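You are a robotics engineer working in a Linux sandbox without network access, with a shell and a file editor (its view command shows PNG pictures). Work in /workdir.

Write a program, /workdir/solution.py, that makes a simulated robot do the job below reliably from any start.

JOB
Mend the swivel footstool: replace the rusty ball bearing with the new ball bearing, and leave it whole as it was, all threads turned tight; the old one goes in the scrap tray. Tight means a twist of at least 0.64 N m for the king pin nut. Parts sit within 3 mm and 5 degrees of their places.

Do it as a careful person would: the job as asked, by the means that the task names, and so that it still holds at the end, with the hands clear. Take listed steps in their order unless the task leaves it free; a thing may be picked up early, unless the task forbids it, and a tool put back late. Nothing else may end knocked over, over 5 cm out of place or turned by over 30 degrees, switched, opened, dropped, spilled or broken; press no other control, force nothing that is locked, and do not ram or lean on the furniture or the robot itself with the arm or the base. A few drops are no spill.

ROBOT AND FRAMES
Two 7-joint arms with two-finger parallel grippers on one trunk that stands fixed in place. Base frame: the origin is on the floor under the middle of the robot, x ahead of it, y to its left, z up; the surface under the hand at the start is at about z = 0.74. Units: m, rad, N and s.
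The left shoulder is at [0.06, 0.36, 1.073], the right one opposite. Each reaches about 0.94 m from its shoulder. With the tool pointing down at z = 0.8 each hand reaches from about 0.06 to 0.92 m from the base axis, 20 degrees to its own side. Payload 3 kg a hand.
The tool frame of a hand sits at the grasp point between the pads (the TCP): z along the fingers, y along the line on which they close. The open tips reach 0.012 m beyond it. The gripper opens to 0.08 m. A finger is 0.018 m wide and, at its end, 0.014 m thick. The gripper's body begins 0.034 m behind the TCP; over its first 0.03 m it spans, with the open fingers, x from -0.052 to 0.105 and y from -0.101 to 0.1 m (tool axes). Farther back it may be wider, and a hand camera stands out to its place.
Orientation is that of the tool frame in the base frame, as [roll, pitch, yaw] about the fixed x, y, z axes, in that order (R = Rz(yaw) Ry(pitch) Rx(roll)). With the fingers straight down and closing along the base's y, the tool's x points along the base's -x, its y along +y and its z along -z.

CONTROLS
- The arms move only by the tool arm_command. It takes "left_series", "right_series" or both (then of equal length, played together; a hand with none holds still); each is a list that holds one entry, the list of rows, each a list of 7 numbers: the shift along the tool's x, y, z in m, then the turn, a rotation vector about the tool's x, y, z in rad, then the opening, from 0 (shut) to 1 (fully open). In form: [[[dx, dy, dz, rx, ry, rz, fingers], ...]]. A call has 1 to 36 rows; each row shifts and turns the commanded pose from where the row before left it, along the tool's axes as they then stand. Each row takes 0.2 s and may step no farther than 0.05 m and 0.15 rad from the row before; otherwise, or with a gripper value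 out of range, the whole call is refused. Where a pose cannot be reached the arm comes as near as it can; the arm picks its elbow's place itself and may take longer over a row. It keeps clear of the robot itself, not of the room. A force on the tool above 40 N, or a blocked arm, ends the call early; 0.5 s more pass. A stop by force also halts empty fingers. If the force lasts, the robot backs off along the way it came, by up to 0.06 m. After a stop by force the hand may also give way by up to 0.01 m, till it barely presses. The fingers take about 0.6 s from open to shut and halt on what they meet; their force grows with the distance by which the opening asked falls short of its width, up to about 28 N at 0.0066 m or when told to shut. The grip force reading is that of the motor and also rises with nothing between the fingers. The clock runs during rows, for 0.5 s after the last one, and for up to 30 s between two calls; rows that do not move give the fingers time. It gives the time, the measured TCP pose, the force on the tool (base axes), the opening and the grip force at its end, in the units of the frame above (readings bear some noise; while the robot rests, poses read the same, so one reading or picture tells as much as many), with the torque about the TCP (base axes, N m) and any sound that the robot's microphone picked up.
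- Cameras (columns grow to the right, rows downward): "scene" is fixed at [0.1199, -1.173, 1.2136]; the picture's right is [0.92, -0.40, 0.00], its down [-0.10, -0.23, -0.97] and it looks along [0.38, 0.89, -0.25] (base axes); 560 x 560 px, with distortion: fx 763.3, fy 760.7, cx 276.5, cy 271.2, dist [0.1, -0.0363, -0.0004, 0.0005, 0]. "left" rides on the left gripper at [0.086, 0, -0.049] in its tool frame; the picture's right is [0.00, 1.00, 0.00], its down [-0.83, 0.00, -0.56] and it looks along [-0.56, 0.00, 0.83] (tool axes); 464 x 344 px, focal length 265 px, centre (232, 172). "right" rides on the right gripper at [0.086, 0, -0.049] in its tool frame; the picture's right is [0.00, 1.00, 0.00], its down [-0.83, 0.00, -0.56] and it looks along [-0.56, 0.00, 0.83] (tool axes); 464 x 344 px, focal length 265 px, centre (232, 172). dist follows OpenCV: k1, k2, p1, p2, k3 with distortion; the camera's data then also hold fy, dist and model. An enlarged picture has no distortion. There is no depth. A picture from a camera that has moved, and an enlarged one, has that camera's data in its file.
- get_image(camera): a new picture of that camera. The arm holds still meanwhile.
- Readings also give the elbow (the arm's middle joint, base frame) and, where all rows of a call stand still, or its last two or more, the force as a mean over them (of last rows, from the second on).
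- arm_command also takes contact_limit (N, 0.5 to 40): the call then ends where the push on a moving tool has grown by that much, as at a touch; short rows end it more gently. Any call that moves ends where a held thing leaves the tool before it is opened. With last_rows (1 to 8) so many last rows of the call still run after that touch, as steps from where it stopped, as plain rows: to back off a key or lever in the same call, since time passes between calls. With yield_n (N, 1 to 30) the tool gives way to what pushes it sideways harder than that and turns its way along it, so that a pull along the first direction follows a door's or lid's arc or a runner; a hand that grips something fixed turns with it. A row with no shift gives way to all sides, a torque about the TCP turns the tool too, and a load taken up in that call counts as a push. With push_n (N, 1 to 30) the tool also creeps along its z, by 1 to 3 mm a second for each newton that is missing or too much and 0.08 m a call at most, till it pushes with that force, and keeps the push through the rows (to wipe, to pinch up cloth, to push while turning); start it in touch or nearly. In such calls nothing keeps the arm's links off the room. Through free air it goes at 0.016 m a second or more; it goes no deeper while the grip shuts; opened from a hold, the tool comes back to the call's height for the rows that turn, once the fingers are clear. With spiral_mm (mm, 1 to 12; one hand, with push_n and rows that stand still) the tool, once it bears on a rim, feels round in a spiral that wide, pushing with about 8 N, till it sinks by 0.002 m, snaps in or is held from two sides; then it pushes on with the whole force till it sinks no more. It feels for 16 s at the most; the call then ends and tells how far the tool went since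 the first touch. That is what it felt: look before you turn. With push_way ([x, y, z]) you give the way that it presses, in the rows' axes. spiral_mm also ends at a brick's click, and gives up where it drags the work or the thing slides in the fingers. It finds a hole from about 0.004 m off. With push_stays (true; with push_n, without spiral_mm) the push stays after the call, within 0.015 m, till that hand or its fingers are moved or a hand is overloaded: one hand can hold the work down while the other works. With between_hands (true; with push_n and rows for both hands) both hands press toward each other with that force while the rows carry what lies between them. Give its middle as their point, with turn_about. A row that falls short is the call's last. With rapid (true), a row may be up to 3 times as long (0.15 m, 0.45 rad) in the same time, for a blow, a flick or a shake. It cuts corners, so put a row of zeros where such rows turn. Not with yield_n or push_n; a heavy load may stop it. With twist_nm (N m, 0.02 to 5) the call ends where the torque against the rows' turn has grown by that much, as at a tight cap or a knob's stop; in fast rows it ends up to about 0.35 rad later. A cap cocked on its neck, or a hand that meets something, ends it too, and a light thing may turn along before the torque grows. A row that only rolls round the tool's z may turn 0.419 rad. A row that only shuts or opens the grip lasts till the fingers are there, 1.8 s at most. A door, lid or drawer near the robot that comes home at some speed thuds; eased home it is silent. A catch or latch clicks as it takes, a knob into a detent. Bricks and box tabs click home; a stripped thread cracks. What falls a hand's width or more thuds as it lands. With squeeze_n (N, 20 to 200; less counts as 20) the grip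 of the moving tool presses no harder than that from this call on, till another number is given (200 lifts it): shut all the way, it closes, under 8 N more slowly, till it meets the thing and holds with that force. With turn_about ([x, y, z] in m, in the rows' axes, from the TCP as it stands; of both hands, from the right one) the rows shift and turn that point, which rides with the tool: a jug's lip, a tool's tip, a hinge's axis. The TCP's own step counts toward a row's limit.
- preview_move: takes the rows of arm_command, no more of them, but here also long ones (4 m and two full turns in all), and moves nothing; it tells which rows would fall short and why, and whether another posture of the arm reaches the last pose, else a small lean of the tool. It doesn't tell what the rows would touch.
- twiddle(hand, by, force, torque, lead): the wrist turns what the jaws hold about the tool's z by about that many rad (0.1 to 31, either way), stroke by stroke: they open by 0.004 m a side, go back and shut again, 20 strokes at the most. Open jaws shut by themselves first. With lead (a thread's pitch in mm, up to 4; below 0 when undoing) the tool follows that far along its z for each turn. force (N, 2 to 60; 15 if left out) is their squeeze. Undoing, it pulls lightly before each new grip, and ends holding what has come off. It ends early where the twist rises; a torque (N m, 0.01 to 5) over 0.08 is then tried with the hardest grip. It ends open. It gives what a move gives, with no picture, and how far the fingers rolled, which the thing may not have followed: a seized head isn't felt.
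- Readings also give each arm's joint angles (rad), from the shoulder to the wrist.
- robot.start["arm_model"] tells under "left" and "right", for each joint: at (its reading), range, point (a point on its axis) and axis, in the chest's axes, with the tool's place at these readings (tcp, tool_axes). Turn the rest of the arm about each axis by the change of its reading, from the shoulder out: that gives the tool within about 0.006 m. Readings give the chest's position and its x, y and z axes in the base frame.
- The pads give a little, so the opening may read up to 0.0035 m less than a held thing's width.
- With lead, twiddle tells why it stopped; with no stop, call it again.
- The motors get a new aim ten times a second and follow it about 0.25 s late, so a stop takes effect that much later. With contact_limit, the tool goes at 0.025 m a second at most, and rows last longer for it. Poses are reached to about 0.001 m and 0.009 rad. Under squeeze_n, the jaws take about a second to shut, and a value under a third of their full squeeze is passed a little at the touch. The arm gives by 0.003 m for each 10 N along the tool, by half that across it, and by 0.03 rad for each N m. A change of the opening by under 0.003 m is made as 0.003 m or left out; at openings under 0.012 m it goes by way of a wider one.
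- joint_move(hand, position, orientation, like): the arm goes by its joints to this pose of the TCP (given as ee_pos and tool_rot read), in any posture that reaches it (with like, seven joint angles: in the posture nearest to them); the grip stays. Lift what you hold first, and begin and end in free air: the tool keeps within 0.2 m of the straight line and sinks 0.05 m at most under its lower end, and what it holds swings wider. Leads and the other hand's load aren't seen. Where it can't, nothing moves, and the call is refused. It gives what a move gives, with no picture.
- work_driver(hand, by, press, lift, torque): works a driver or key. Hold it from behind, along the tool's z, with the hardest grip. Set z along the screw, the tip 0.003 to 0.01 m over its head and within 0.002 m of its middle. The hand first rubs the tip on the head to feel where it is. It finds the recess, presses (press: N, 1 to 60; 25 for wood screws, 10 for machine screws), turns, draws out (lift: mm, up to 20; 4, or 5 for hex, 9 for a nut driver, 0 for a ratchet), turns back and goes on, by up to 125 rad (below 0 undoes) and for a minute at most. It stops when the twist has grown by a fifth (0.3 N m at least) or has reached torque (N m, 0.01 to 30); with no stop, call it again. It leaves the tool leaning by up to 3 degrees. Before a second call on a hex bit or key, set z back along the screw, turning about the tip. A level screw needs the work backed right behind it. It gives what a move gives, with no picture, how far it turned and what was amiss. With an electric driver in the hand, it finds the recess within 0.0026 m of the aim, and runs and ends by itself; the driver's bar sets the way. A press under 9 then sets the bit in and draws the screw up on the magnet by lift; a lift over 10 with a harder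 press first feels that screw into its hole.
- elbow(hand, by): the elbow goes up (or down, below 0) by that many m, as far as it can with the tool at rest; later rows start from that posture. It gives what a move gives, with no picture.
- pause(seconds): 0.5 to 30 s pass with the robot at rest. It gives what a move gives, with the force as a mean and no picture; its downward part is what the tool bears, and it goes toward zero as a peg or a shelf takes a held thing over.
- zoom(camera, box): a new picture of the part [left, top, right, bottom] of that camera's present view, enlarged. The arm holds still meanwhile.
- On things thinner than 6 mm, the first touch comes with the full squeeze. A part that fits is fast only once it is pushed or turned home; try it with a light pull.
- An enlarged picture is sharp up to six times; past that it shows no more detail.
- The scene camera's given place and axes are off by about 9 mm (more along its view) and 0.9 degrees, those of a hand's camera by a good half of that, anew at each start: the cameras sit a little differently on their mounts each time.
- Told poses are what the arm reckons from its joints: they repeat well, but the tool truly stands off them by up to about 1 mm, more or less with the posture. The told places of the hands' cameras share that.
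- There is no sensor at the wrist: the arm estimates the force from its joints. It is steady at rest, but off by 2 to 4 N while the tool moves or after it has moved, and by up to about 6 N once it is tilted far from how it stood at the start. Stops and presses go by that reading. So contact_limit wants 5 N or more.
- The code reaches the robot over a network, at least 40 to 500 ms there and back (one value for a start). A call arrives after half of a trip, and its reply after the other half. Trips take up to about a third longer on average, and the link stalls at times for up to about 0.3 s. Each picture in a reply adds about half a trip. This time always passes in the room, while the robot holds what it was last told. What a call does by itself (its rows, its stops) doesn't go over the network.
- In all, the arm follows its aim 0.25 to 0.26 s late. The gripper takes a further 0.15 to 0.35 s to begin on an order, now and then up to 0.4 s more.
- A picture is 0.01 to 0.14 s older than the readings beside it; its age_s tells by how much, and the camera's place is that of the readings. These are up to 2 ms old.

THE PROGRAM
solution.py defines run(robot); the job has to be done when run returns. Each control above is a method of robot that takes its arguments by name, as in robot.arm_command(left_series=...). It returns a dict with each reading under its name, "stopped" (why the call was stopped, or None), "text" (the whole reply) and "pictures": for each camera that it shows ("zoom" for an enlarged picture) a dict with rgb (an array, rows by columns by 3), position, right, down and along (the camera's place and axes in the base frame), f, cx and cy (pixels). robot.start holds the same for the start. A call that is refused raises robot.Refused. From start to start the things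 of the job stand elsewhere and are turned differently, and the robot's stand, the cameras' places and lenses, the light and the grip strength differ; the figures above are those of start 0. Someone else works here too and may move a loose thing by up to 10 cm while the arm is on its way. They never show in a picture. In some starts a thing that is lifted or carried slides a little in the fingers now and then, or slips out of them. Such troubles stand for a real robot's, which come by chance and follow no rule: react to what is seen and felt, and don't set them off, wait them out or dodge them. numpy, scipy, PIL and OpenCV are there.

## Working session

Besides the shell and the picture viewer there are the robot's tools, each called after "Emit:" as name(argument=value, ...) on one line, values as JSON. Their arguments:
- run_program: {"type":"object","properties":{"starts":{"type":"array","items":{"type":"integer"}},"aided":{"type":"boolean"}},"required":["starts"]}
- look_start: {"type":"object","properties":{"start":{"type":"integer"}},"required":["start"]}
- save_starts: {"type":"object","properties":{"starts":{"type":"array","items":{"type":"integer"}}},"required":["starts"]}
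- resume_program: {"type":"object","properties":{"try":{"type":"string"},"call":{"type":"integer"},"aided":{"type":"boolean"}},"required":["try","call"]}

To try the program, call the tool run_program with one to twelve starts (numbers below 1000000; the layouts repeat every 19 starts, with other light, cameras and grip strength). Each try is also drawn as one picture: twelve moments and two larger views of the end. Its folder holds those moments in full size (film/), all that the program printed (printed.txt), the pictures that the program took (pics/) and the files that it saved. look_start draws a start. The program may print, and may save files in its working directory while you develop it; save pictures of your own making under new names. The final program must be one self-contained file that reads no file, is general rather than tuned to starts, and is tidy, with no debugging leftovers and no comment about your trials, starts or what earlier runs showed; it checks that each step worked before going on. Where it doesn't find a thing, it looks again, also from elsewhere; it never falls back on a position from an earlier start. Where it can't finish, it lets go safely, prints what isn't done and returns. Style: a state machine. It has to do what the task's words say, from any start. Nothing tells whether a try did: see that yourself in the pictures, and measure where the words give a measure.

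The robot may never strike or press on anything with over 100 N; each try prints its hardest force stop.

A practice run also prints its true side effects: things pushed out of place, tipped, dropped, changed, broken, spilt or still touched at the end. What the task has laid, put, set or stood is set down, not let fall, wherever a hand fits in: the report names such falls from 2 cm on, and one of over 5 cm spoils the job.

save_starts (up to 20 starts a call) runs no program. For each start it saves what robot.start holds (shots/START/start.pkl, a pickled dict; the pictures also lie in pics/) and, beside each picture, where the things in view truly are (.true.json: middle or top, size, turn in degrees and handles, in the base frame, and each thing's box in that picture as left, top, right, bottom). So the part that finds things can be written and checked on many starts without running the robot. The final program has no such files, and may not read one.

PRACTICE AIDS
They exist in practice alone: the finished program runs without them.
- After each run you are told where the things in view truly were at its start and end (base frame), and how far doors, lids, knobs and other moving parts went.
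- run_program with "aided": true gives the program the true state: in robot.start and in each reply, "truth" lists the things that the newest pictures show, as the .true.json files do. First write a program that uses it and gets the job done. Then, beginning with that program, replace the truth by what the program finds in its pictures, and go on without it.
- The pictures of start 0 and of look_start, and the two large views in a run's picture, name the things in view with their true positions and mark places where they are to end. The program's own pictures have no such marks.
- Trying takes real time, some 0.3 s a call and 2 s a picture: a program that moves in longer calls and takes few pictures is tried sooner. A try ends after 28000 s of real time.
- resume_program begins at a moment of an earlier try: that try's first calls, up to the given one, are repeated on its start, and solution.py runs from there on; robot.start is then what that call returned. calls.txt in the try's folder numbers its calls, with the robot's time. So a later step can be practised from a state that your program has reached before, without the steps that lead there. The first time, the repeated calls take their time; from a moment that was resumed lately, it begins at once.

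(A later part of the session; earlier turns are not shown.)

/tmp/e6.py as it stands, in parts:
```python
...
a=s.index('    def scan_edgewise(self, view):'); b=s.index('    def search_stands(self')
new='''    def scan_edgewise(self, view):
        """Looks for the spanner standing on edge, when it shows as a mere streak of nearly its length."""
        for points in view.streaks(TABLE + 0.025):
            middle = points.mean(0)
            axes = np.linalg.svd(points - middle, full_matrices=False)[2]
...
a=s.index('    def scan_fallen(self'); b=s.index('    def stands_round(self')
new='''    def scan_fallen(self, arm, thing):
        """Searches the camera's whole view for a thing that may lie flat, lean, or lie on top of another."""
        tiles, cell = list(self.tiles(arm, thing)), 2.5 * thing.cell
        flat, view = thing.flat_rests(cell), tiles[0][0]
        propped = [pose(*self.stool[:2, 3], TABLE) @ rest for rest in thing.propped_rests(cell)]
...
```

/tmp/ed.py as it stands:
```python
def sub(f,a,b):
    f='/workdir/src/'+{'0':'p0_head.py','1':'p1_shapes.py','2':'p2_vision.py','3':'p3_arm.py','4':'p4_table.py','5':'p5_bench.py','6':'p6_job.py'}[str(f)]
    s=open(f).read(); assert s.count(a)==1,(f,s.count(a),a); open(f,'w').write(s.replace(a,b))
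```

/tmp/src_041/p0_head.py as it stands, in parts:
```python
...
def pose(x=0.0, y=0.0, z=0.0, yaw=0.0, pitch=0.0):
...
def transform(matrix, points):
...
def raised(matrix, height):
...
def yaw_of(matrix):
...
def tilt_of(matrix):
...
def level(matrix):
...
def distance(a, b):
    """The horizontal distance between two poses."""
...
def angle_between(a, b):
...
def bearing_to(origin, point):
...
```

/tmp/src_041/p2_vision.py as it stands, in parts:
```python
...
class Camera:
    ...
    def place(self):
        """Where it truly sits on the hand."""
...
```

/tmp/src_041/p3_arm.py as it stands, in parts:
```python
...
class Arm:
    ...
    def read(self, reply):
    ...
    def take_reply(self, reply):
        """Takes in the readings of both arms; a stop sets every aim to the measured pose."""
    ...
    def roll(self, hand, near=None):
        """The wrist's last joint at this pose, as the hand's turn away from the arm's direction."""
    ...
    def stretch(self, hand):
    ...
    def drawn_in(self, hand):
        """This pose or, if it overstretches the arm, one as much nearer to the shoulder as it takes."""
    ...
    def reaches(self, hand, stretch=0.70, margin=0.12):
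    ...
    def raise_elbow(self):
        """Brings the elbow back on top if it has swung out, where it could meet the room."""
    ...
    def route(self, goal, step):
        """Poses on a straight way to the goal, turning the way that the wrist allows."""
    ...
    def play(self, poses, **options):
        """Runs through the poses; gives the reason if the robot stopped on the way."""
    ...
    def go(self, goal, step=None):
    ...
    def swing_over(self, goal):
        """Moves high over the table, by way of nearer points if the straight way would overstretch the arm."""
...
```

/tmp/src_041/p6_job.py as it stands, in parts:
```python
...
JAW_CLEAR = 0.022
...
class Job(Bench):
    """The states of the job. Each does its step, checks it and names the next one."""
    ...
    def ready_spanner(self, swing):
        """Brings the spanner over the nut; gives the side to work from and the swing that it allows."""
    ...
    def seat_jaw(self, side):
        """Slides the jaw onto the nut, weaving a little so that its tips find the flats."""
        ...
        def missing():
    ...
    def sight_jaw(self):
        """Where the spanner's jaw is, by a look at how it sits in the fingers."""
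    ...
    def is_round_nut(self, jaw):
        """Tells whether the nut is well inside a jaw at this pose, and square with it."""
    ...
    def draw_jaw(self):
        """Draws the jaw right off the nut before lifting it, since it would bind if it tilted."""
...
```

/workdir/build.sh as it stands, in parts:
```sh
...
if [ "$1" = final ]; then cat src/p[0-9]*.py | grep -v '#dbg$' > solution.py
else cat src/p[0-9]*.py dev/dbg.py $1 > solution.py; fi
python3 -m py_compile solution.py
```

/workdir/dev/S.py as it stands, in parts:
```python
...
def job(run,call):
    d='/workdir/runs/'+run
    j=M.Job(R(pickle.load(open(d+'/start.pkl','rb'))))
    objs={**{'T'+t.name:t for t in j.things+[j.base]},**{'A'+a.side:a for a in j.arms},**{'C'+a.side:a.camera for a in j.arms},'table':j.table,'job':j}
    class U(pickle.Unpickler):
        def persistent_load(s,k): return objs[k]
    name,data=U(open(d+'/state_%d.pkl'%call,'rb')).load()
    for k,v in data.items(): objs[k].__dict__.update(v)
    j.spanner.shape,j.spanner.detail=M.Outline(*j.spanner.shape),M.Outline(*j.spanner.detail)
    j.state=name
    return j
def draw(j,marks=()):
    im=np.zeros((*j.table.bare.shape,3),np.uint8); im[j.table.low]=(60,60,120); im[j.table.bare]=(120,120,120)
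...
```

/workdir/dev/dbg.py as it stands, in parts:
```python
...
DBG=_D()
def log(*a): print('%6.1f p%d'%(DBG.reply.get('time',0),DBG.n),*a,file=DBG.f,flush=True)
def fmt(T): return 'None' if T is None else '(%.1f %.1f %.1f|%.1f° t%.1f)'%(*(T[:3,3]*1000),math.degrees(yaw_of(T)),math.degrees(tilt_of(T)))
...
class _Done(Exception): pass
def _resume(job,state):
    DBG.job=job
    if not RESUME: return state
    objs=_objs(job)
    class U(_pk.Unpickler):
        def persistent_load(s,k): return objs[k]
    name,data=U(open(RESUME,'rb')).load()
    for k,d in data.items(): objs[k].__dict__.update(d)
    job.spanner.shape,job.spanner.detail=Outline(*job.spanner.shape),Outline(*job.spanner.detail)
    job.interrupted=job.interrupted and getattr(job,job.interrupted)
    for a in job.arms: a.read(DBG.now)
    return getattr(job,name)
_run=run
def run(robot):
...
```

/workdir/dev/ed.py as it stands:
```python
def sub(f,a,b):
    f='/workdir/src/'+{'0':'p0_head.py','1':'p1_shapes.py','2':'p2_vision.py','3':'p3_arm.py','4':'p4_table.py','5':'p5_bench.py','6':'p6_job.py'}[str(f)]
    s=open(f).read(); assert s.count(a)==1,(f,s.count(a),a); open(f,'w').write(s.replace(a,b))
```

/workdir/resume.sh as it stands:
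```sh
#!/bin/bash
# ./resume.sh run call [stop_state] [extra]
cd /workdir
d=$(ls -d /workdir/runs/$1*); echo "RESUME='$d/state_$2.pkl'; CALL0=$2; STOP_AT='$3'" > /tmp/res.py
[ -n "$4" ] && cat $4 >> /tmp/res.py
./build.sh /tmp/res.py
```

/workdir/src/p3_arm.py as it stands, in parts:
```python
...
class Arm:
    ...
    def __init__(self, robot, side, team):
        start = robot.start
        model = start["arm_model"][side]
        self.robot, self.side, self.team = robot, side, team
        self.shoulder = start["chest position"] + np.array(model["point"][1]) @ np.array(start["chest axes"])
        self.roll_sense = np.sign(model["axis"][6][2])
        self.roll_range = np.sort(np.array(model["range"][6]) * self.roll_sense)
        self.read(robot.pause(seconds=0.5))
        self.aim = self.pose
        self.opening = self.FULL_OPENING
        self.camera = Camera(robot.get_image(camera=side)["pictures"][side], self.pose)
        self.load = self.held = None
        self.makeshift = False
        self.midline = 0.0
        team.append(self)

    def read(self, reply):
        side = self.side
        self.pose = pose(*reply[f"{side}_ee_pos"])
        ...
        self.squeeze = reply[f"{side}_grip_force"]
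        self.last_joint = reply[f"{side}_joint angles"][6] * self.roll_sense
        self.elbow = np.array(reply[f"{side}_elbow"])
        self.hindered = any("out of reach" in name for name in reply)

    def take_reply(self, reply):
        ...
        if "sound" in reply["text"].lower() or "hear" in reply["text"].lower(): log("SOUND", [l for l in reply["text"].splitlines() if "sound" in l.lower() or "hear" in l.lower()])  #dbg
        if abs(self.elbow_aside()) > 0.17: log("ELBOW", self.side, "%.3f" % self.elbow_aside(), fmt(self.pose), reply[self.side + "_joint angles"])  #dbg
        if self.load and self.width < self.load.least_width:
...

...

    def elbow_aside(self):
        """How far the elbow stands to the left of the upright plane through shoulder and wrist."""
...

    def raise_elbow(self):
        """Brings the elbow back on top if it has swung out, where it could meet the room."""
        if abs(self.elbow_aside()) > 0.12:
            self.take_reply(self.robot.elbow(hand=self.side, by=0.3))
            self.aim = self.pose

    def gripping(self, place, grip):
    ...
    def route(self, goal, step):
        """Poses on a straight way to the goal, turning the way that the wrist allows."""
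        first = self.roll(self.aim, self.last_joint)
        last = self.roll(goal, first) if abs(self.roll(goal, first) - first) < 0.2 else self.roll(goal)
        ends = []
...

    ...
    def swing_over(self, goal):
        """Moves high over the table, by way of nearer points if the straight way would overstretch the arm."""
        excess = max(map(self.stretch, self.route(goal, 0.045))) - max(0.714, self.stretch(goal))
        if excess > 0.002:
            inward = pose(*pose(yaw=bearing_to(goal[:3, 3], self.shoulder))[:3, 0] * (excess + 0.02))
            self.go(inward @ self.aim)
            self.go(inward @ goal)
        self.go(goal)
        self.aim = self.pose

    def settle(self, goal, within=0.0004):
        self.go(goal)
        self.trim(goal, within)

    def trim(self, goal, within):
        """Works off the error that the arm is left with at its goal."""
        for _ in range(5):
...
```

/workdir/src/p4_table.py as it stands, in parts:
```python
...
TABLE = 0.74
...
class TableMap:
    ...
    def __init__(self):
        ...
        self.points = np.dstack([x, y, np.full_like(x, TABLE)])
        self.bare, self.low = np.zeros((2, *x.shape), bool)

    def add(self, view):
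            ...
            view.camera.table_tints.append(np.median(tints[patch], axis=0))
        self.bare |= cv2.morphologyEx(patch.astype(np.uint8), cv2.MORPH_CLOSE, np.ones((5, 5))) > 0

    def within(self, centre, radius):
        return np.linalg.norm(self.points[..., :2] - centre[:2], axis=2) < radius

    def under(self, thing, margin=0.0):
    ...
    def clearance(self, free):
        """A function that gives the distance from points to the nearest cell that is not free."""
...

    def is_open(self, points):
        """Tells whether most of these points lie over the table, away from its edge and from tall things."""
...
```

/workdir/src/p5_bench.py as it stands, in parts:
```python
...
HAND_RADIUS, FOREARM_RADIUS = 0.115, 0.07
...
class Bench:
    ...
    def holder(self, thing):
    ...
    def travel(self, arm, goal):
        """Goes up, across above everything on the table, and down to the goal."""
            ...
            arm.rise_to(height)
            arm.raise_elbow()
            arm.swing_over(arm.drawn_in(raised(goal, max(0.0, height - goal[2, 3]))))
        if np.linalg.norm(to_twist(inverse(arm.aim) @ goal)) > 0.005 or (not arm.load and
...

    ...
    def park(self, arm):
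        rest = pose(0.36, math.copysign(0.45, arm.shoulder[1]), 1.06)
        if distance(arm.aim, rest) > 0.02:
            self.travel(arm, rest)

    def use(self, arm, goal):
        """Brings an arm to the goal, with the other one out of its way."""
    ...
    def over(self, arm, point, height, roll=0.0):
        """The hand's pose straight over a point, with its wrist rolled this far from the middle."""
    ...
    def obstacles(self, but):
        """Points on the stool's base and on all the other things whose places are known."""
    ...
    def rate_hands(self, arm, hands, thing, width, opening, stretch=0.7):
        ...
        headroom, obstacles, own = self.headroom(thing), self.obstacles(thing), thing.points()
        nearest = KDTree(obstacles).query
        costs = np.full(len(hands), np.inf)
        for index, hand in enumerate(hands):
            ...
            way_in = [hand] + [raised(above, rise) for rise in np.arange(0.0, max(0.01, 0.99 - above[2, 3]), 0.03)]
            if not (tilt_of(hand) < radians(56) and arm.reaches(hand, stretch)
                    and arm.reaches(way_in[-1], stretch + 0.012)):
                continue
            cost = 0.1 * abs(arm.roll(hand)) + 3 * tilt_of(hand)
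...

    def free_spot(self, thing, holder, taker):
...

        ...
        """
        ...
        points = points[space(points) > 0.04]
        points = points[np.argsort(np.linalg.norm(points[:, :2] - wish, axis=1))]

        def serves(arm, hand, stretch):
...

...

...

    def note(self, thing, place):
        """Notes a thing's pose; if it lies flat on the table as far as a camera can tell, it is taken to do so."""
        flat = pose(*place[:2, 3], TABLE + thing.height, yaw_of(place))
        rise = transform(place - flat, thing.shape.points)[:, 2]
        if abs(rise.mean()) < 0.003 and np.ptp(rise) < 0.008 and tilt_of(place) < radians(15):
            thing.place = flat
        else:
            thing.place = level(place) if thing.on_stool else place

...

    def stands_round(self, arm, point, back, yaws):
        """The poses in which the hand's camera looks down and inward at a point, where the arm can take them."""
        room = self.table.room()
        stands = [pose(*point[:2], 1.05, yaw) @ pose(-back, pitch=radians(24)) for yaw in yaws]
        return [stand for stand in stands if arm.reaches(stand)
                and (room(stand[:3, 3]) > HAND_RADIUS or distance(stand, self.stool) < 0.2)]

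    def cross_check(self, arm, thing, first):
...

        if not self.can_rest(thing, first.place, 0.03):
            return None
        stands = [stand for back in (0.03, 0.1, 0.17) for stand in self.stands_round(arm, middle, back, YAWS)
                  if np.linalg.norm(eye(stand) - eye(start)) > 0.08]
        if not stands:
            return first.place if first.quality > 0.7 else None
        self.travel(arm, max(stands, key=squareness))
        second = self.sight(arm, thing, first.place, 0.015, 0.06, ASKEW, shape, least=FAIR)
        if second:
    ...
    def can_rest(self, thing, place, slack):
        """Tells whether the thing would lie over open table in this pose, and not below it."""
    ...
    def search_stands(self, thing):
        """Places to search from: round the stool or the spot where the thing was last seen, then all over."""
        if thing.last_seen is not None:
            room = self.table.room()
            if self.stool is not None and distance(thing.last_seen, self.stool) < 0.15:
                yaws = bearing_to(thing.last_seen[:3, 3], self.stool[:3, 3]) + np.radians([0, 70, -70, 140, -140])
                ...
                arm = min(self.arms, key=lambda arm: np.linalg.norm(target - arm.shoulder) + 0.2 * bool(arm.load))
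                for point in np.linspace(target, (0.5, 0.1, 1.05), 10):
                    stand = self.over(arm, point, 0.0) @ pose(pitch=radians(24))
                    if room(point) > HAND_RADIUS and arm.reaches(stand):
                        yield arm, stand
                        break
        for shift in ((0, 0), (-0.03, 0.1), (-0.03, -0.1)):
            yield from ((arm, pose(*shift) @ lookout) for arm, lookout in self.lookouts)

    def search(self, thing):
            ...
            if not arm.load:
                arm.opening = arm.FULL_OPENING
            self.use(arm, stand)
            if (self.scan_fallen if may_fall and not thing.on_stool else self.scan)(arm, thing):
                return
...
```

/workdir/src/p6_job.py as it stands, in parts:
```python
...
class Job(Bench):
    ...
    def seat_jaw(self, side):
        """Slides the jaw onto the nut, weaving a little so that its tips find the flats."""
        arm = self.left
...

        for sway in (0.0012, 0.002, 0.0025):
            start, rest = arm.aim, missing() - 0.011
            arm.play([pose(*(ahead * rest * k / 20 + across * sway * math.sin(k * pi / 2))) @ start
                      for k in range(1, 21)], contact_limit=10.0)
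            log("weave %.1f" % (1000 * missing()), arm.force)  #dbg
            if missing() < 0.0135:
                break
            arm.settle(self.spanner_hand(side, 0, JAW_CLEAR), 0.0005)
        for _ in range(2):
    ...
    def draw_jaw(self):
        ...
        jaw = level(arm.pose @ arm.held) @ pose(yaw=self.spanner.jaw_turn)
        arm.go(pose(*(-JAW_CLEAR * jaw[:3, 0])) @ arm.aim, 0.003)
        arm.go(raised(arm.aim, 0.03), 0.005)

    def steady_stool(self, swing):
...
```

```bash
cd /workdir; cut -c1-170 runs/044_start67/log.txt
```

```text
   0.0 p0 STATE loosen_nut call 125 real 170 rss 90
   0.0 p0 STATE loosen_nut call 125 real 170 rss 90
 167.1 p1 grip spanner (-82.6 -2.8 -6.4|179.9° t1.1) q0.91 slide [-0.6 -0.9  0. ] 0.8° w 0.0173 TRUE(578 14 930 -117.0° tilt 1)
 167.1 p1 strokes [(24, 45), (-36, 45)] failed 0
 171.7 p2 sight left nut (640.9 352.0 883.4|-0.8° t0.1) q0.80 off [ 0.6  0.3 -1. ] TRUE(640 352 880 -121.0° tilt 0)
 171.7 p2 strokes [(24, 45), (-36, 45)] failed 0
 175.1 p3 grip spanner (-82.6 -2.8 -6.5|179.4° t1.0) q0.94 slide [ 0.  -0.8  0. ] -0.1° w 0.0173 TRUE(666 464 897 -106.0° tilt 2)
 178.4 p3 TRY up 0 nut (640.9 352.0 883.4|-0.8° t0.0)
 179.6 p3   step [20.73  0.64 -0.91] F [0.3 0.2 0.1] T [-0.05  0.11 -0.07]
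 180.7 p3   step [19.94  0.12 -0.11] F [ 0.2  0.3 -0.2] T [-0.1   0.02 -0.12]
 181.9 p3   step [18.94 -0.09 -0.11] F [ 0.2  0.  -0.1] T [-0.14 -0.05 -0.14]
 183.0 p3   step [18.84 -0.19  0.29] F [-5.81  0.92  0.  ] T [-0.14  0.17 -0.21]
 184.2 p3   step [18.94  0.21 -0.11] F [-4.63  1.94 -0.6 ] T [-0.14  0.21 -0.18]
 185.3 p3   step [18.94  0.11 -0.01] F [-6.73  1.91  0.2 ] T [-0.17  0.13 -0.23]
 186.4 p3   step [18.74 -0.09 -0.01] F [-8.42  1.18  0.7 ] T [-0.13  0.09 -0.3 ]
 187.6 p3   step [18.05 -0.5  -0.01] F [-6.62  1.31  0.  ] T [-0.24 -0.05 -0.25]
 188.7 p3   step [16.54  0.18 -0.01] F [-8.42  1.18  0.6 ] T [-0.12  0.1  -0.41]
 189.9 p3   step [15.84  0.07 -0.31] F [-8.51  0.78  0.5 ] T [-0.08  0.11 -0.45]
 191.0 p3   step [15.44 -0.04 -0.31] F [-10.31   0.56   0.9 ] T [-0.1   0.09 -0.53]
 192.2 p3   step [9.73 0.28 0.29] F [ 1.11 -0.88  0.  ] T [-0.12  0.07 -0.33]
 193.3 p3   step [ 8.83  0.47 -0.01] F [ 0.22 -1.3   0.5 ] T [-0.16 -0.09 -0.32]
 194.5 p3   step [7.83 0.55 0.49] F [ 0.41 -0.99  0.2 ] T [-0.1  -0.19 -0.3 ]
 195.6 p3   step [ 6.83  0.54 -0.21] F [ 1.21 -0.98 -0.6 ] T [-0.12 -0.01 -0.34]
 196.8 p3   step [5.83 0.73 0.19] F [ 0.31 -0.9  -0.1 ] T [-0.12 -0.1  -0.39]
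 197.9 p3   step [ 3.63  0.6  -0.21] F [ 0.63 -1.89 -0.9 ] T [-0.02  0.13 -0.29]
 199.1 p3   step [ 3.63  0.6  -0.21] F [ 1.33 -2.18 -0.9 ] T [ 0.01  0.18 -0.28]
 200.2 p3   step [ 2.73  0.48 -0.01] F [ 0.12 -1.7  -0.2 ] T [-0.01  0.12 -0.23]
 201.4 p3   step [0.83 0.46 0.39] F [ 0.54 -2.89 -0.9 ] T [-0.04  0.06 -0.31]
 201.4 p4 grip spanner (-82.4 -2.4 -5.1|179.0° t2.0) q0.97 slide [0.3 0.  0. ] 1.0° w 0.0173 TRUE(665 441 882 -106.0° tilt 1)
 206.0 p5 STATE loosen_nut call 161 real 253 rss 100
 207.0 p6 grip spanner (-82.4 -2.6 -5.0|179.7° t2.0) q0.95 slide [0.3 0.6 0. ] 1.1° w 0.0173 TRUE(666 464 928 -106.0° tilt 1)
 207.0 p6 strokes [(24, 45), (-36, 45)] failed 0
 209.2 p7 sight left nut (639.7 348.9 883.3|-0.4° t0.1) q0.73 off [-1.1 -3.2 -0. ] TRUE(640 349 880 -120.0° tilt 0)
 209.2 p7 strokes [(24, 45), (-36, 45)] failed 0
 212.6 p8 grip spanner (-82.4 -2.6 -5.1|179.2° t2.0) q0.97 slide [ 0.1 -0.7  0. ] -0.1° w 0.0173 TRUE(663 461 897 -105.0° tilt 2)
 220.7 p8 TRY up 0.0012 nut (639.7 348.9 883.3|-0.4° t0.0)
 221.8 p8   step [20.48 -0.26 -0.79] F [-0.2  0.1  0.3] T [0.05 0.   0.07]
 223.0 p8   step [19.28 -0.36 -0.99] F [0.1 0.  0.7] T [ 0.04  0.09 -0.06]
 224.1 p8   step [18.98 -0.47 -1.49] F [-1.3  -0.61  0.3 ] T [-0.1   0.15 -0.14]
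 225.3 p8   step [18.88 -0.67 -1.19] F [-2.6  -0.52  0.2 ] T [ 0.02  0.21 -0.13]
 226.4 p8   step [18.88 -0.47 -1.59] F [-5.11  1.06 -0.1 ] T [-0.19  0.24 -0.04]
 227.6 p8   step [18.88 -0.47 -1.59] F [-6.9   0.55  0.9 ] T [-0.19  0.16 -0.11]
 228.8 p8   step [18.68 -0.67 -1.59] F [-8.5   0.54  0.9 ] T [-0.21  0.14 -0.17]
 230.0 p8   step [16.98 -0.58 -1.59] F [-8.9  -0.06  1.3 ] T [-0.06  0.24 -0.26]
 231.1 p8   step [15.88 -0.89 -1.49] F [-7.9   0.55  0.4 ] T [-0.01  0.28 -0.17]
 232.3 p8   step [15.58 -0.89 -1.39] F [-8.6  -0.66  0.5 ] T [-0.02  0.35 -0.32]
 233.4 p8   step [10.07  0.07 -0.89] F [ 1.21 -1.59 -0.2 ] T [0.02 0.26 0.1 ]
 234.6 p8   step [ 9.27 -0.13 -0.49] F [ 1.01 -1.99  0.6 ] T [-0.07  0.18  0.05]
 235.7 p8   step [ 8.27 -0.14 -0.89] F [ 0.82 -2.19  0.  ] T [0.06 0.16 0.07]
 236.9 p8   step [ 7.28 -0.25 -0.79] F [ 0.42 -2.2   0.4 ] T [ 0.02  0.2  -0.08]
 238.0 p8   step [ 6.38 -0.25 -0.19] F [ 0.52 -2.2   0.2 ] T [-0.    0.19 -0.04]
 239.2 p8   step [ 4.57 -0.16 -0.39] F [ 0.31 -2.1   0.5 ] T [-0.14  0.22  0.06]
 240.3 p8   step [ 3.37 -0.07 -0.89] F [ 0.31 -2.    0.  ] T [-0.11  0.13  0.04]
 241.5 p8   step [ 2.77  0.02 -0.59] F [-0.19 -2.    0.9 ] T [-0.1   0.12  0.03]
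 242.6 p8   step [ 1.57 -0.19  0.01] F [-0.28 -2.2   0.4 ] T [-0.1   0.09 -0.06]
 243.8 p8   step [ 0.87 -0.19 -0.79] F [-0.08 -2.2  -0.3 ] T [-0.18  0.07 -0.15]
 243.8 p9 grip spanner (-82.2 -2.4 -3.7|179.0° t3.0) q1.00 slide [0.2 0.1 0. ] 1.0° w 0.0173 TRUE(663 438 883 -106.0° tilt 1)
 248.4 p10 STATE loosen_nut call 202 real 338 rss 100
 249.4 p11 grip spanner (-82.1 -2.8 -3.9|179.5° t2.8) q0.95 slide [0.3 0.3 0. ] 0.9° w 0.0173 TRUE(664 461 928 -105.0° tilt 1)
 249.4 p11 strokes [(24, 45), (-36, 45)] failed 0
 251.6 p12 sight left nut (639.3 344.6 883.4|0.1° t0.2) q0.72 off [-0.5 -4.3  0.1] TRUE(639 345 880 -120.0° tilt 0)
 251.6 p12 strokes [(25, 45), (-35, 45)] failed 0
 255.0 p13 grip spanner (-82.2 -2.6 -3.7|179.0° t2.9) q0.94 slide [-0.1 -0.6  0. ] 0.1° w 0.0173 TRUE(661 457 897 -105.0° tilt 2)
 263.1 p13 TRY up 0.0024 nut (639.3 344.6 883.4|0.1° t0.0)
 264.3 p13   step [20.64 -0.28 -2.17] F [-0.2  0.  -0.1] T [-0.03 -0.1  -0.03]
 265.4 p13   step [19.94 -0.48 -2.77] F [-0.8 -0.4  0. ] T [ 0.01 -0.09 -0.06]
 266.6 p13   step [19.04  0.42 -2.77] F [-3.2  -0.29  0.6 ] T [-0.04  0.02 -0.02]
 267.7 p13   step [18.84  0.02 -2.77] F [-4.9  -1.09  1.1 ] T [-0.03 -0.03 -0.09]
 268.9 p13   step [18.84 -0.48 -2.87] F [-6.4  -1.49  1.5 ] T [-0.21  0.03 -0.25]
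 270.0 p13   step [18.74 -0.18 -3.37] F [-7.2  -0.18  0.9 ] T [-0.13  0.06 -0.16]
 271.2 p13   step [18.34 -0.18 -3.37] F [-8.4  -0.28  1.6 ] T [-0.11 -0.05 -0.15]
 272.3 p13   step [17.04 -0.47 -3.17] F [-8.9  -0.28  1.6 ] T [-0.14  0.06 -0.07]
 273.5 p13   step [11.84 -0.16 -2.67] F [ 0.1 -1.8  0.1] T [ 0.02 -0.05  0.06]
 274.6 p13   step [10.94  0.14 -3.07] F [-0.4 -1.   0.8] T [-0.04 -0.14  0.08]
 275.8 p13   step [ 9.84  0.04 -2.67] F [-0.5 -1.1  0.5] T [-0.11 -0.21  0.18]
 276.9 p13   step [ 8.94  0.05 -3.17] F [-0.4 -1.4  0.5] T [-0.06 -0.13  0.1 ]
 278.0 p13   step [ 7.94  0.05 -2.77] F [-1.  -1.1  1. ] T [-0.03 -0.16 -0.01]
 279.2 p13   step [ 7.24  0.15 -3.37] F [-1.9 -1.3  0.4] T [-0.06 -0.08 -0.04]
 280.3 p13   step [ 7.24  0.05 -3.27] F [-3.1  -1.19  1.1 ] T [-0.1  -0.13 -0.08]
 281.5 p13   step [ 7.14 -0.05 -3.27] F [-5.1  -1.79  1.2 ] T [-0.16 -0.13 -0.07]
 282.6 p13   step [ 7.14 -0.25 -3.27] F [-6.51 -2.29  1.9 ] T [-0.19 -0.12 -0.14]
 283.8 p13   step [ 7.14 -0.05 -3.77] F [-8.8  -0.88  0.6 ] T [ 0.04 -0.   -0.22]
 284.9 p13   step [ 6.04 -0.15 -3.47] F [-8.3  -0.58  1.3 ] T [-0.11 -0.04 -0.18]
 286.1 p13   step [ 6.04 -0.15 -3.47] F [-10.3   -0.48   1.6 ] T [-0.12 -0.04 -0.22]
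 287.2 p13   step [-0.26 -0.13 -2.97] F [ 0.4 -2.1  0.4] T [-0.1  -0.01  0.04]
 287.2 p14 grip spanner (-82.0 -2.2 -3.1|179.1° t3.4) q0.97 slide [0.2 0.7 0. ] 0.4° w 0.0173 TRUE(662 433 885 -105.0° tilt 1)
 291.9 p15 END real 427
```

```bash
cd /workdir; python3 - <<'EOF'
exec(open('dev/ed.py').read())
# jaw
sub(6,'''        """Slides the jaw onto the nut, weaving a little so that its tips find the flats."""''','''        """Slides the jaw onto the nut, weaving a little so that it does not catch on the corners."""''')
sub(6,'''        for sway in (0.0012, 0.002, 0.0025):
            start, rest = arm.aim, missing() - 0.011
            arm.play([pose(*(ahead * rest * k / 20 + across * sway * math.sin(k * pi / 2))) @ start
                      for k in range(1, 21)], contact_limit=10.0)
            log("weave %.1f" % (1000 * missing()), arm.force)  #dbg
            if missing() < 0.0135:
                break
''','''        for sway in (0.0016, 0.0022, 0.0028):
            start, rest = arm.aim, missing() - 0.004
            arm.play([pose(*(ahead * rest * k / 48 + across * sway * math.sin(k * pi / 2))) @ start
                      for k in range(1, 49)], contact_limit=10.0)
            log("weave %.1f" % (1000 * missing()), arm.force)  #dbg
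            if missing() < 0.006:
                break
''')
sub(6,'''        arm.go(pose(*(-JAW_CLEAR * jaw[:3, 0])) @ arm.aim, 0.003)
        arm.go(raised(arm.aim, 0.03), 0.005)
''','''        near, far = (pose(*(-back * jaw[:3, 0])) @ arm.aim for back in (JAW_CLEAR, JAW_CLEAR + 0.01))
        arm.go(far if arm.reaches(far, 0.712, -0.1) else near, 0.003)
        log("drawn", arm.force)  #dbg
        arm.go(raised(arm.aim, 0.03), 0.005)
''')
# posture
sub(3,'''        self.last_joint = reply[f"{side}_joint angles"][6] * self.roll_sense
''','''        self.joints = np.array(reply[f"{side}_joint angles"])
''')
sub(3,'''        first = self.roll(self.aim, self.last_joint)
''','''        first = self.roll(self.aim, self.joints[6] * self.roll_sense)
''')
sub(3,'''        self.aim = self.pose
        self.opening = self.FULL_OPENING
''','''        self.aim, self.first_joints = self.pose, self.joints
        self.opening = self.FULL_OPENING
''')
sub(3,'''        self.midline = 0.0
''','''        self.midline = 0.0
        self.barred = []
''')
sub(3,'''    def raise_elbow(self):
        """Brings the elbow back on top if it has swung out, where it could meet the room."""
        if abs(self.elbow_aside()) > 0.12:
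            self.take_reply(self.robot.elbow(hand=self.side, by=0.3))
            self.aim = self.pose
''','''    def mend_posture(self):
        """Brings the elbow back on top if it has swung out, and unwinds a shoulder or wrist that has flipped over."""
        if abs(self.elbow_aside()) > 0.12:
            self.take_reply(self.robot.elbow(hand=self.side, by=0.3))
            self.aim = self.pose
        if np.abs(self.joints[[2, 4]]).max() > 2.0:
            log("UNWIND", self.side, fmt(self.pose), self.joints)  #dbg
            ahead = [0.5, float(self.shoulder[1]), 1.1]
            try:
                self.swing_over(pose(*ahead))
            finally:
                self.take_reply(self.robot.joint_move(hand=self.side, position=ahead, orientation=[pi, 0.0, pi],
                                                      like=self.first_joints.tolist()))
                self.aim = self.pose
''')
sub(3,'''        """Moves high over the table, by way of nearer points if the straight way would overstretch the arm."""
        excess = max(map(self.stretch, self.route(goal, 0.045))) - max(0.714, self.stretch(goal))
        if excess > 0.002:
            inward = pose(*pose(yaw=bearing_to(goal[:3, 3], self.shoulder))[:3, 0] * (excess + 0.02))
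            self.go(inward @ self.aim)
            self.go(inward @ goal)
        self.go(goal)
        self.aim = self.pose
''','''        """Moves high over the table, by way of nearer points if the straight way would overstretch the arm.

        For a wide turn the hand is set upright, since a leaning wrist would sweep far round it.
        """
        if abs(self.roll(goal) - self.roll(self.aim)) > 0.8 and max(tilt_of(goal), tilt_of(self.aim)) > 0.2:
            self.go(self.drawn_in(level(self.aim)))
            self.swing_over(self.drawn_in(level(goal)))
        excess = max(map(self.stretch, self.route(goal, 0.045))) - max(0.714, self.stretch(goal))
        if excess > 0.002:
            inward = pose(*pose(yaw=bearing_to(goal[:3, 3], self.shoulder))[:3, 0] * (excess + 0.02))
            self.go(inward @ self.aim)
            self.go(inward @ goal)
        self.go(goal)
        self.aim = self.pose
''')
sub(3,'''        if abs(self.elbow_aside()) > 0.17: log(''','''        if np.abs(self.joints[[2, 4]]).max() > 1.5 or self.joints[5] < 0.1: log("JOINTS", self.side, fmt(self.pose), self.joints)  #dbg
        if abs(self.elbow_aside()) > 0.17: log(''')
sub(5,"            arm.raise_elbow()\n","            arm.mend_posture()\n")
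sub(5,"        rest = pose(0.36, math.copysign(0.45, arm.shoulder[1]), 1.06)\n","        rest = pose(0.44, math.copysign(0.48, arm.shoulder[1]), 1.06)\n")
# walls
sub(4,'''        self.bare, self.low = np.zeros((2, *x.shape), bool)
''','''        self.bare, self.low, self.airspace = np.zeros((3, *x.shape), bool)
''')
sub(4,'''np.ones((5, 5))) > 0

''','''np.ones((5, 5))) > 0
        hull = cv2.convexHull(cv2.findNonZero((self.bare | self.within((0.1, 0.0), 0.55)).astype(np.uint8)))
        self.airspace = cv2.fillConvexPoly(np.zeros(patch.shape, np.uint8), hull, 1) > 0

''')
sub(4,'''    def is_open(self, points):''','''    def wrist_room(self):
        """A function that tells whether a hand's wrist keeps off any wall that may stand at the table's edge."""
        gaps = self.clearance(self.airspace)
        return lambda hand: gaps(transform(hand, (0, 0, 0.28))) > min(0.09, gaps(hand[:3, 3]) - 0.015)

    def is_open(self, points):''')
sub(5,'''        nearest = KDTree(obstacles).query
''','''        nearest, wrist_room = KDTree(obstacles).query, self.table.wrist_room()
''')
sub(5,'''            if not (tilt_of(hand) < radians(56) and arm.reaches(hand, stretch)
                    and arm.reaches(way_in[-1], stretch + 0.012)):
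''','''            if not (tilt_of(hand) < radians(56) and arm.reaches(hand, stretch)
                    and arm.reaches(way_in[-1], stretch + 0.012) and wrist_room(above)):
''')
sub(5,'''        points = points[np.argsort(np.linalg.norm(points[:, :2] - wish, axis=1))]
''','''        cramped = np.maximum(0.0, 0.42 - np.linalg.norm((points - holder.shoulder)[:, :2], axis=1))
        points = points[np.argsort(np.linalg.norm(points[:, :2] - wish, axis=1) + 2 * cramped)]
''')
sub(5,'''    def stands_round(self, arm, point, back, yaws):
        """The poses in which the hand's camera looks down and inward at a point, where the arm can take them."""
        room = self.table.room()
        stands = [pose(*point[:2], 1.05, yaw) @ pose(-back, pitch=radians(24)) for yaw in yaws]
        return [stand for stand in stands if arm.reaches(stand)
                and (room(stand[:3, 3]) > HAND_RADIUS or distance(stand, self.stool) < 0.2)]
''','''    def usable(self, arm, stands):
        """Those of these places to look from where the arm has reach and room."""
        room, wrist_room = self.table.room(), self.table.wrist_room()
        return [stand for stand in stands if arm.reaches(stand) and wrist_room(stand) and not arm.is_barred(stand)
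                and (room(stand[:3, 3]) > HAND_RADIUS or (self.stool is not None and distance(stand, self.stool) < 0.2))]

    def stands_round(self, arm, point, back, yaws):
        """Usable poses in which the hand's camera looks down and inward at a point."""
        return self.usable(arm, [pose(*point[:2], 1.05, yaw) @ pose(-back, pitch=radians(24)) for yaw in yaws])

    def look_from(self, arm, stand):
        """Takes the camera to a stand; one that the arm does not get to is not tried again."""
        arm.barred.append(stand)
        self.use(arm, stand)
        arm.barred.pop()
''')
sub(3,'''    def elbow_aside(self):''','''    def is_barred(self, hand):
        return any(distance(hand, barred) < 0.03 and angle_between(hand, barred) < 0.3 for barred in self.barred)

    def elbow_aside(self):''')
sub(5,'''        if not self.can_rest(thing, first.place, 0.03):
            return None
''','''        if not self.can_rest(thing, first.place, 0.03):
            return None
        if first.quality > 0.8 and self.lies_free(thing, first.place):
            return first.place
''')
sub(5,"        self.travel(arm, max(stands, key=squareness))\n","        self.look_from(arm, max(stands, key=squareness))\n")
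sub(5,'''        if thing.last_seen is not None:
            room = self.table.room()
''','''        if thing.last_seen is not None:
''')
sub(5,'''                for point in np.linspace(target, (0.5, 0.1, 1.05), 10):
                    stand = self.over(arm, point, 0.0) @ pose(pitch=radians(24))
                    if room(point) > HAND_RADIUS and arm.reaches(stand):
                        yield arm, stand
                        break
        for shift in ((0, 0), (-0.03, 0.1), (-0.03, -0.1)):
            yield from ((arm, pose(*shift) @ lookout) for arm, lookout in self.lookouts)
''','''                stands = [self.over(arm, point, 0.0) @ pose(pitch=radians(24))
                          for point in np.linspace(target, (0.5, 0.1, 1.05), 10)]
                yield from ((arm, stand) for stand in self.usable(arm, stands)[:1])
        for shift, (arm, lookout) in product(((0, 0), (-0.03, 0.1), (-0.03, -0.1)), self.lookouts):
            if not arm.is_barred(stand := pose(*shift) @ lookout):
                yield arm, stand
''')
sub(5,'''                arm.opening = arm.FULL_OPENING
            self.use(arm, stand)
''','''                arm.opening = arm.FULL_OPENING
            self.look_from(arm, stand)
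''')
sub(5,'''    def note(self, thing, place):
        """Notes a thing's pose; if it lies flat on the table as far as a camera can tell, it is taken to do so."""
        flat = pose(*place[:2, 3], TABLE + thing.height, yaw_of(place))
        rise = transform(place - flat, thing.shape.points)[:, 2]
        if abs(rise.mean()) < 0.003 and np.ptp(rise) < 0.008 and tilt_of(place) < radians(15):
            thing.place = flat
''','''    def lies_free(self, thing, place):
        """Tells whether the thing is seen about flat on the table, with nothing near that could prop it up."""
        if self.stool is None or thing.on_stool or tilt_of(place) > radians(12):
            return False
        nearest = KDTree(self.obstacles(thing)[:, :2]).query
        return (abs(transform(place, thing.shape.points.mean(0) * [1, 1, 0])[2] - TABLE - thing.height) < 0.012
                and all(nearest(transform(place, (x, 0, 0))[:2])[0] > radius for x, radius in thing.footprint))

    def note(self, thing, place):
        """Notes a thing's pose; if it lies flat on the table as far as can be told, it is taken to do so."""
        flat = pose(*place[:2, 3], TABLE + thing.height, yaw_of(place))
        rise = transform(place - flat, thing.shape.points)[:, 2]
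        if (abs(rise.mean()) < 0.003 and np.ptp(rise) < 0.008 and tilt_of(place) < radians(15)
                or self.lies_free(thing, place)):
            thing.place = flat
''')
s=open('dev/dbg.py').read()
s=s.replace("    for a in job.arms: a.read(DBG.now)\n","    for a in job.arms: a.read(DBG.now)\n    if not job.table.airspace.any(): job.table.airspace=cv2.fillConvexPoly(np.zeros(job.table.bare.shape,np.uint8),cv2.convexHull(cv2.findNonZero((job.table.bare|job.table.within((0.1,0.0),0.55)).astype(np.uint8))),1)>0\n")
open('dev/dbg.py','w').write(s)
s=open('dev/S.py').read()
s=s.replace("    j.state=name\n","    j.state=name\n    if not j.table.airspace.any(): j.table.airspace=cv2.fillConvexPoly(np.zeros(j.table.bare.shape,np.uint8),cv2.convexHull(cv2.findNonZero((j.table.bare|j.table.within((0.1,0.0),0.55)).astype(np.uint8))),1)>0\n")
open('dev/S.py','w').write(s)
EOF
cat > /tmp/e.py <<'EOF'

def _exp(self):
    arm=self.left
    for k in range(8):
        self.failed_strokes=k
        side,_=self.ready_spanner(radians(45))
        self.seat_jaw(side)
        self.is_round_nut(self.sight_jaw())
        self.draw_jaw()
    raise _Done()
Job.loosen_nut=_exp; _exp.__name__='loosen_nut'
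EOF
./resume.sh 042_start67 121 none /tmp/e.py
```

```text
(no output)
```

Emit:
resume_program(try="042_start67", call=121, aided=true)

```text
start 67: the program ran to its end; ended at 415 s after 163 calls; force stops 0; side effects: swivel spanner is still touched; picture: runs/045_start67/film.png
truly, at the start (base frame, m): footstool base middle [0.64, 0.352, 0.812], turned -121.0 degrees; new ball bearing middle [0.699, 0.08, 0.745], turned -105.0 degrees; seat cross middle [0.64, 0.352, 0.871], turned -121.0 degrees; round wooden seat middle [0.64, 0.352, 0.886], turned -121.0 degrees; king pin nut middle [0.64, 0.352, 0.88], turned -121.0 degrees; swivel scrap top [0.755, -0.107, 0.744], turned -104.0 degrees; spanner middle [0.579, 0.014, 0.745], turned -117.0 degrees
truly, at the end (base frame, m): footstool base middle [0.636, 0.351, 0.812], turned -120.0 degrees; new ball bearing middle [0.699, 0.08, 0.745], turned -105.0 degrees; bearing ring middle [0.637, 0.351, 0.862], turned -122.0 degrees; seat cross middle [0.637, 0.351, 0.871], turned -128.0 degrees; round wooden seat middle [0.446, 0.59, 0.763], turned -149.0 degrees; king pin nut middle [0.636, 0.351, 0.88], turned -120.0 degrees; swivel scrap top [0.755, -0.107, 0.744], turned -104.0 degrees; spanner middle [0.754, 0.391, 0.911], turned -165.0 degrees
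```

```bash
cd /workdir; grep -a -v -E "strokes|STATE" runs/045_start67/log.txt | cut -c1-170
```

```text
 167.1 p1 grip spanner (-82.6 -2.8 -6.3|-179.7° t1.1) q0.92 slide [-0.6 -0.4 -0. ] 0.9° w 0.0173 TRUE(578 14 930 -117.0° tilt 1)
 173.3 p2 sight left nut (640.7 352.0 883.6|-0.7° t0.2) q0.86 off [ 0.5  0.2 -0.8] TRUE(640 352 880 -121.0° tilt 0)
 176.8 p3 grip spanner (-82.6 -2.8 -6.5|179.6° t1.1) q0.87 slide [ 0.1 -0.9  0. ] -0.2° w 0.0173 TRUE(667 463 899 -106.0° tilt 2)
 192.5 p3 weave 3.9 [ 0.2 -0.3 -1.8]
 193.7 p3 jaw in 1.3 [-0.7  2.1 -1.8]
 193.7 p4 grip spanner (-82.7 -2.9 -6.3|179.3° t1.2) q0.93 slide [-0.1 -0.5  0. ] 0.1° w 0.0173 TRUE(665 441 882 -106.0° tilt 2)
 193.7 p4 jaw offset [-0.34  1.38 -0.18] turn -0.9
 196.7 p4 drawn [ 0.4 -1.4 -1.7]
 199.8 p5 grip spanner (-82.6 -3.0 -6.6|179.3° t1.1) q0.90 slide [-0.  -0.5  0. ] -0.0° w 0.0173 TRUE(666 472 928 -106.0° tilt 2)
 203.2 p6 sight left nut (640.6 351.6 883.5|-0.9° t0.1) q0.85 off [-0.1 -0.4 -0.1] TRUE(640 352 880 -121.0° tilt 0)
 206.7 p7 grip spanner (-82.6 -3.0 -6.6|179.0° t1.2) q0.87 slide [-0.  -0.5  0. ] -0.0° w 0.0173 TRUE(750 387 898 -165.0° tilt 2)
 219.6 p7 weave 2.4 [-0.2  0.1 -2.1]
 221.7 p7 jaw in 1.4 [ 5.6  2.2 -3.2]
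 221.7 p8 grip spanner (-82.6 -2.9 -6.6|178.9° t1.1) q0.86 slide [0.  0.1 0. ] 0.0° w 0.0173 TRUE(730 377 883 -165.0° tilt 2)
 221.7 p8 jaw offset [ 1.16  1.07 -0.19] turn -0.0
 224.7 p8 drawn [ 0.2 -0.2 -1.2]
 227.8 p9 grip spanner (-82.6 -2.9 -6.6|179.0° t1.2) q0.86 slide [0.  0.2 0. ] 0.0° w 0.0173 TRUE(756 391 929 -165.0° tilt 2)
 231.2 p10 sight left nut (640.8 351.9 883.4|-0.8° t0.1) q0.80 off [ 0.1  0.3 -0. ] TRUE(640 352 880 -121.0° tilt 0)
 234.7 p11 grip spanner (-82.7 -2.9 -6.4|178.9° t1.2) q0.92 slide [-0.1 -0.2  0. ] 0.1° w 0.0173 TRUE(665 464 897 -105.0° tilt 2)
 248.5 p11 weave 2.8 [ 2.4  1.1 -1.1]
 250.6 p11 jaw in 1.7 [ 3.8  6.2 -1.2]
 250.6 p12 grip spanner (-82.7 -3.8 -6.2|178.9° t1.2) q0.86 slide [ 0.  -0.9  0. ] 0.2° w 0.0173 TRUE(662 442 882 -104.0° tilt 2)
 250.6 p12 jaw offset [-0.68  1.34 -0.54] turn 0.6
 253.7 p12 drawn [-0.5 -0.1 -1.3]
 256.8 p13 grip spanner (-82.6 -3.6 -6.0|179.1° t1.4) q0.89 slide [ 0.1 -0.4  0. ] 0.3° w 0.0173 TRUE(660 471 929 -105.0° tilt 2)
 260.2 p14 sight left nut (640.4 351.7 883.2|59.1° t0.0) q0.80 off [-0.3 -0.2 -0.2] TRUE(640 352 880 -121.0° tilt 0)
 263.8 p15 grip spanner (-82.7 -3.5 -6.0|179.0° t1.4) q0.90 slide [-0.  -0.1  0. ] 0.0° w 0.0173 TRUE(750 388 897 -165.0° tilt 2)
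 281.4 p15 weave 2.4 [ 1.  -1.8 -0.4]
 282.6 p15 jaw in 0.5 [ 0.2 -0.6 -0.8]
 282.6 p16 grip spanner (-82.5 -3.2 -5.9|178.8° t1.4) q0.87 slide [0.1 0.  0. ] 0.0° w 0.0173 TRUE(729 377 882 -165.0° tilt 2)
 282.6 p16 jaw offset [ 1.01  0.25 -0.24] turn -0.3
 285.6 p16 drawn [ 0.6  0.1 -1.3]
 288.7 p17 grip spanner (-82.6 -3.1 -5.7|178.4° t1.5) q0.88 slide [ 0.1 -0.5  0. ] 0.2° w 0.0173 TRUE(757 392 929 -165.0° tilt 2)
 292.1 p18 sight left nut (639.7 352.1 883.4|-0.7° t0.1) q0.75 off [-0.8  0.4  0.1] TRUE(639 352 880 -121.0° tilt 0)
 295.6 p19 grip spanner (-82.6 -3.1 -5.7|178.7° t1.5) q0.95 slide [-0.   0.4  0. ] 0.0° w 0.0173 TRUE(661 464 897 -104.0° tilt 2)
 303.0 p19 weave 18.5 [-0.3 -0.6 -1. ]
 314.8 p19 weave 3.9 [-1.8 -1.8 -1.8]
 316.0 p19 jaw in 0.3 [-2.1 -1.  -1.4]
 316.0 p20 grip spanner (-82.8 -2.8 -4.7|178.6° t2.2) q0.97 slide [-0.1  0.2  0. ] 0.6° w 0.0173 TRUE(662 441 882 -105.0° tilt 1)
 316.0 p20 jaw offset [-0.85  0.34  0.36] turn -0.6
 319.1 p20 drawn [-0.5 -0.5 -0.7]
 322.1 p21 grip spanner (-82.7 -2.8 -4.9|178.7° t2.0) q0.97 slide [-0.1  0.3  0. ] 0.5° w 0.0173 TRUE(664 474 928 -105.0° tilt 1)
 325.8 p22 sight left nut (639.5 350.9 883.6|59.4° t0.1) q0.85 off [-0.1 -1.3  0.2] TRUE(639 351 880 -121.0° tilt 0)
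 329.3 p23 grip spanner (-82.8 -2.9 -4.9|178.5° t2.1) q0.85 slide [-0.  -0.3  0. ] 0.0° w 0.0173 TRUE(749 387 897 -165.0° tilt 2)
 343.2 p23 weave 3.1 [-0.1 -0.8 -2.2]
 344.3 p23 jaw in 0.4 [ 0.8 -0.9 -1.9]
 344.3 p24 grip spanner (-82.6 -3.3 -4.9|178.6° t2.0) q0.89 slide [ 0.2 -0.3  0. ] -0.0° w 0.0173 TRUE(727 378 882 -164.0° tilt 1)
 344.3 p24 jaw offset [ 0.84  0.68 -0.73] turn 0.3
 347.4 p24 drawn [-0.1 -0.2 -1.4]
 350.5 p25 grip spanner (-82.6 -3.3 -4.9|178.8° t2.1) q0.89 slide [0.2 0.1 0. ] 0.0° w 0.0173 TRUE(755 394 928 -164.0° tilt 1)
 353.9 p26 sight left nut (637.8 351.1 883.3|-0.4° t0.1) q0.70 off [-1.8  0.2 -0.3] TRUE(638 351 880 -120.0° tilt 0)
 357.3 p27 grip spanner (-82.7 -3.3 -4.8|178.9° t2.1) q0.93 slide [-0.   0.2  0. ] 0.0° w 0.0173 TRUE(661 464 897 -104.0° tilt 1)
 373.0 p27 weave 2.1 [-0.4  0.1 -2.2]
 374.0 p27 jaw in 1.4 [-1.1  2.5 -1.3]
 374.0 p28 grip spanner (-82.7 -3.1 -4.2|178.9° t2.5) q0.94 slide [-0.   0.2  0. ] 0.4° w 0.0173 TRUE(660 441 881 -105.0° tilt 1)
 374.0 p28 jaw offset [-0.44  1.43 -0.72] turn -0.1
 377.1 p28 drawn [-0.1 -1.  -1.8]
 380.1 p29 grip spanner (-82.6 -3.0 -4.2|178.9° t2.5) q0.96 slide [0.1 0.2 0. ] 0.4° w 0.0173 TRUE(661 472 928 -104.0° tilt 1)
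 383.6 p30 sight left nut (638.0 350.5 883.3|59.5° t0.1) q0.82 off [ 0.2 -0.6  0. ] TRUE(638 351 880 -120.0° tilt 0)
 387.1 p31 grip spanner (-82.7 -3.1 -4.2|178.8° t2.5) q0.92 slide [-0.  -0.1  0. ] -0.0° w 0.0173 TRUE(748 388 897 -165.0° tilt 2)
 395.4 p31 weave 18.0 [-0.5 -0.4 -1.2]
 408.2 p31 weave 4.8 [-1.2  1.4 -0.6]
 409.6 p31 jaw in 0.7 [-1.4  1.  -0.9]
 409.6 p32 grip spanner (-82.8 -2.8 -3.6|178.6° t2.9) q0.96 slide [-0.1 -0.1  0. ] 0.4° w 0.0173 TRUE(727 376 881 -165.0° tilt 1)
 409.6 p32 jaw offset [ 1.1   0.36 -0.51] turn -0.7
 412.6 p32 drawn [-1.4 -0.9 -1.8]
 414.8 p32 END real 463
```

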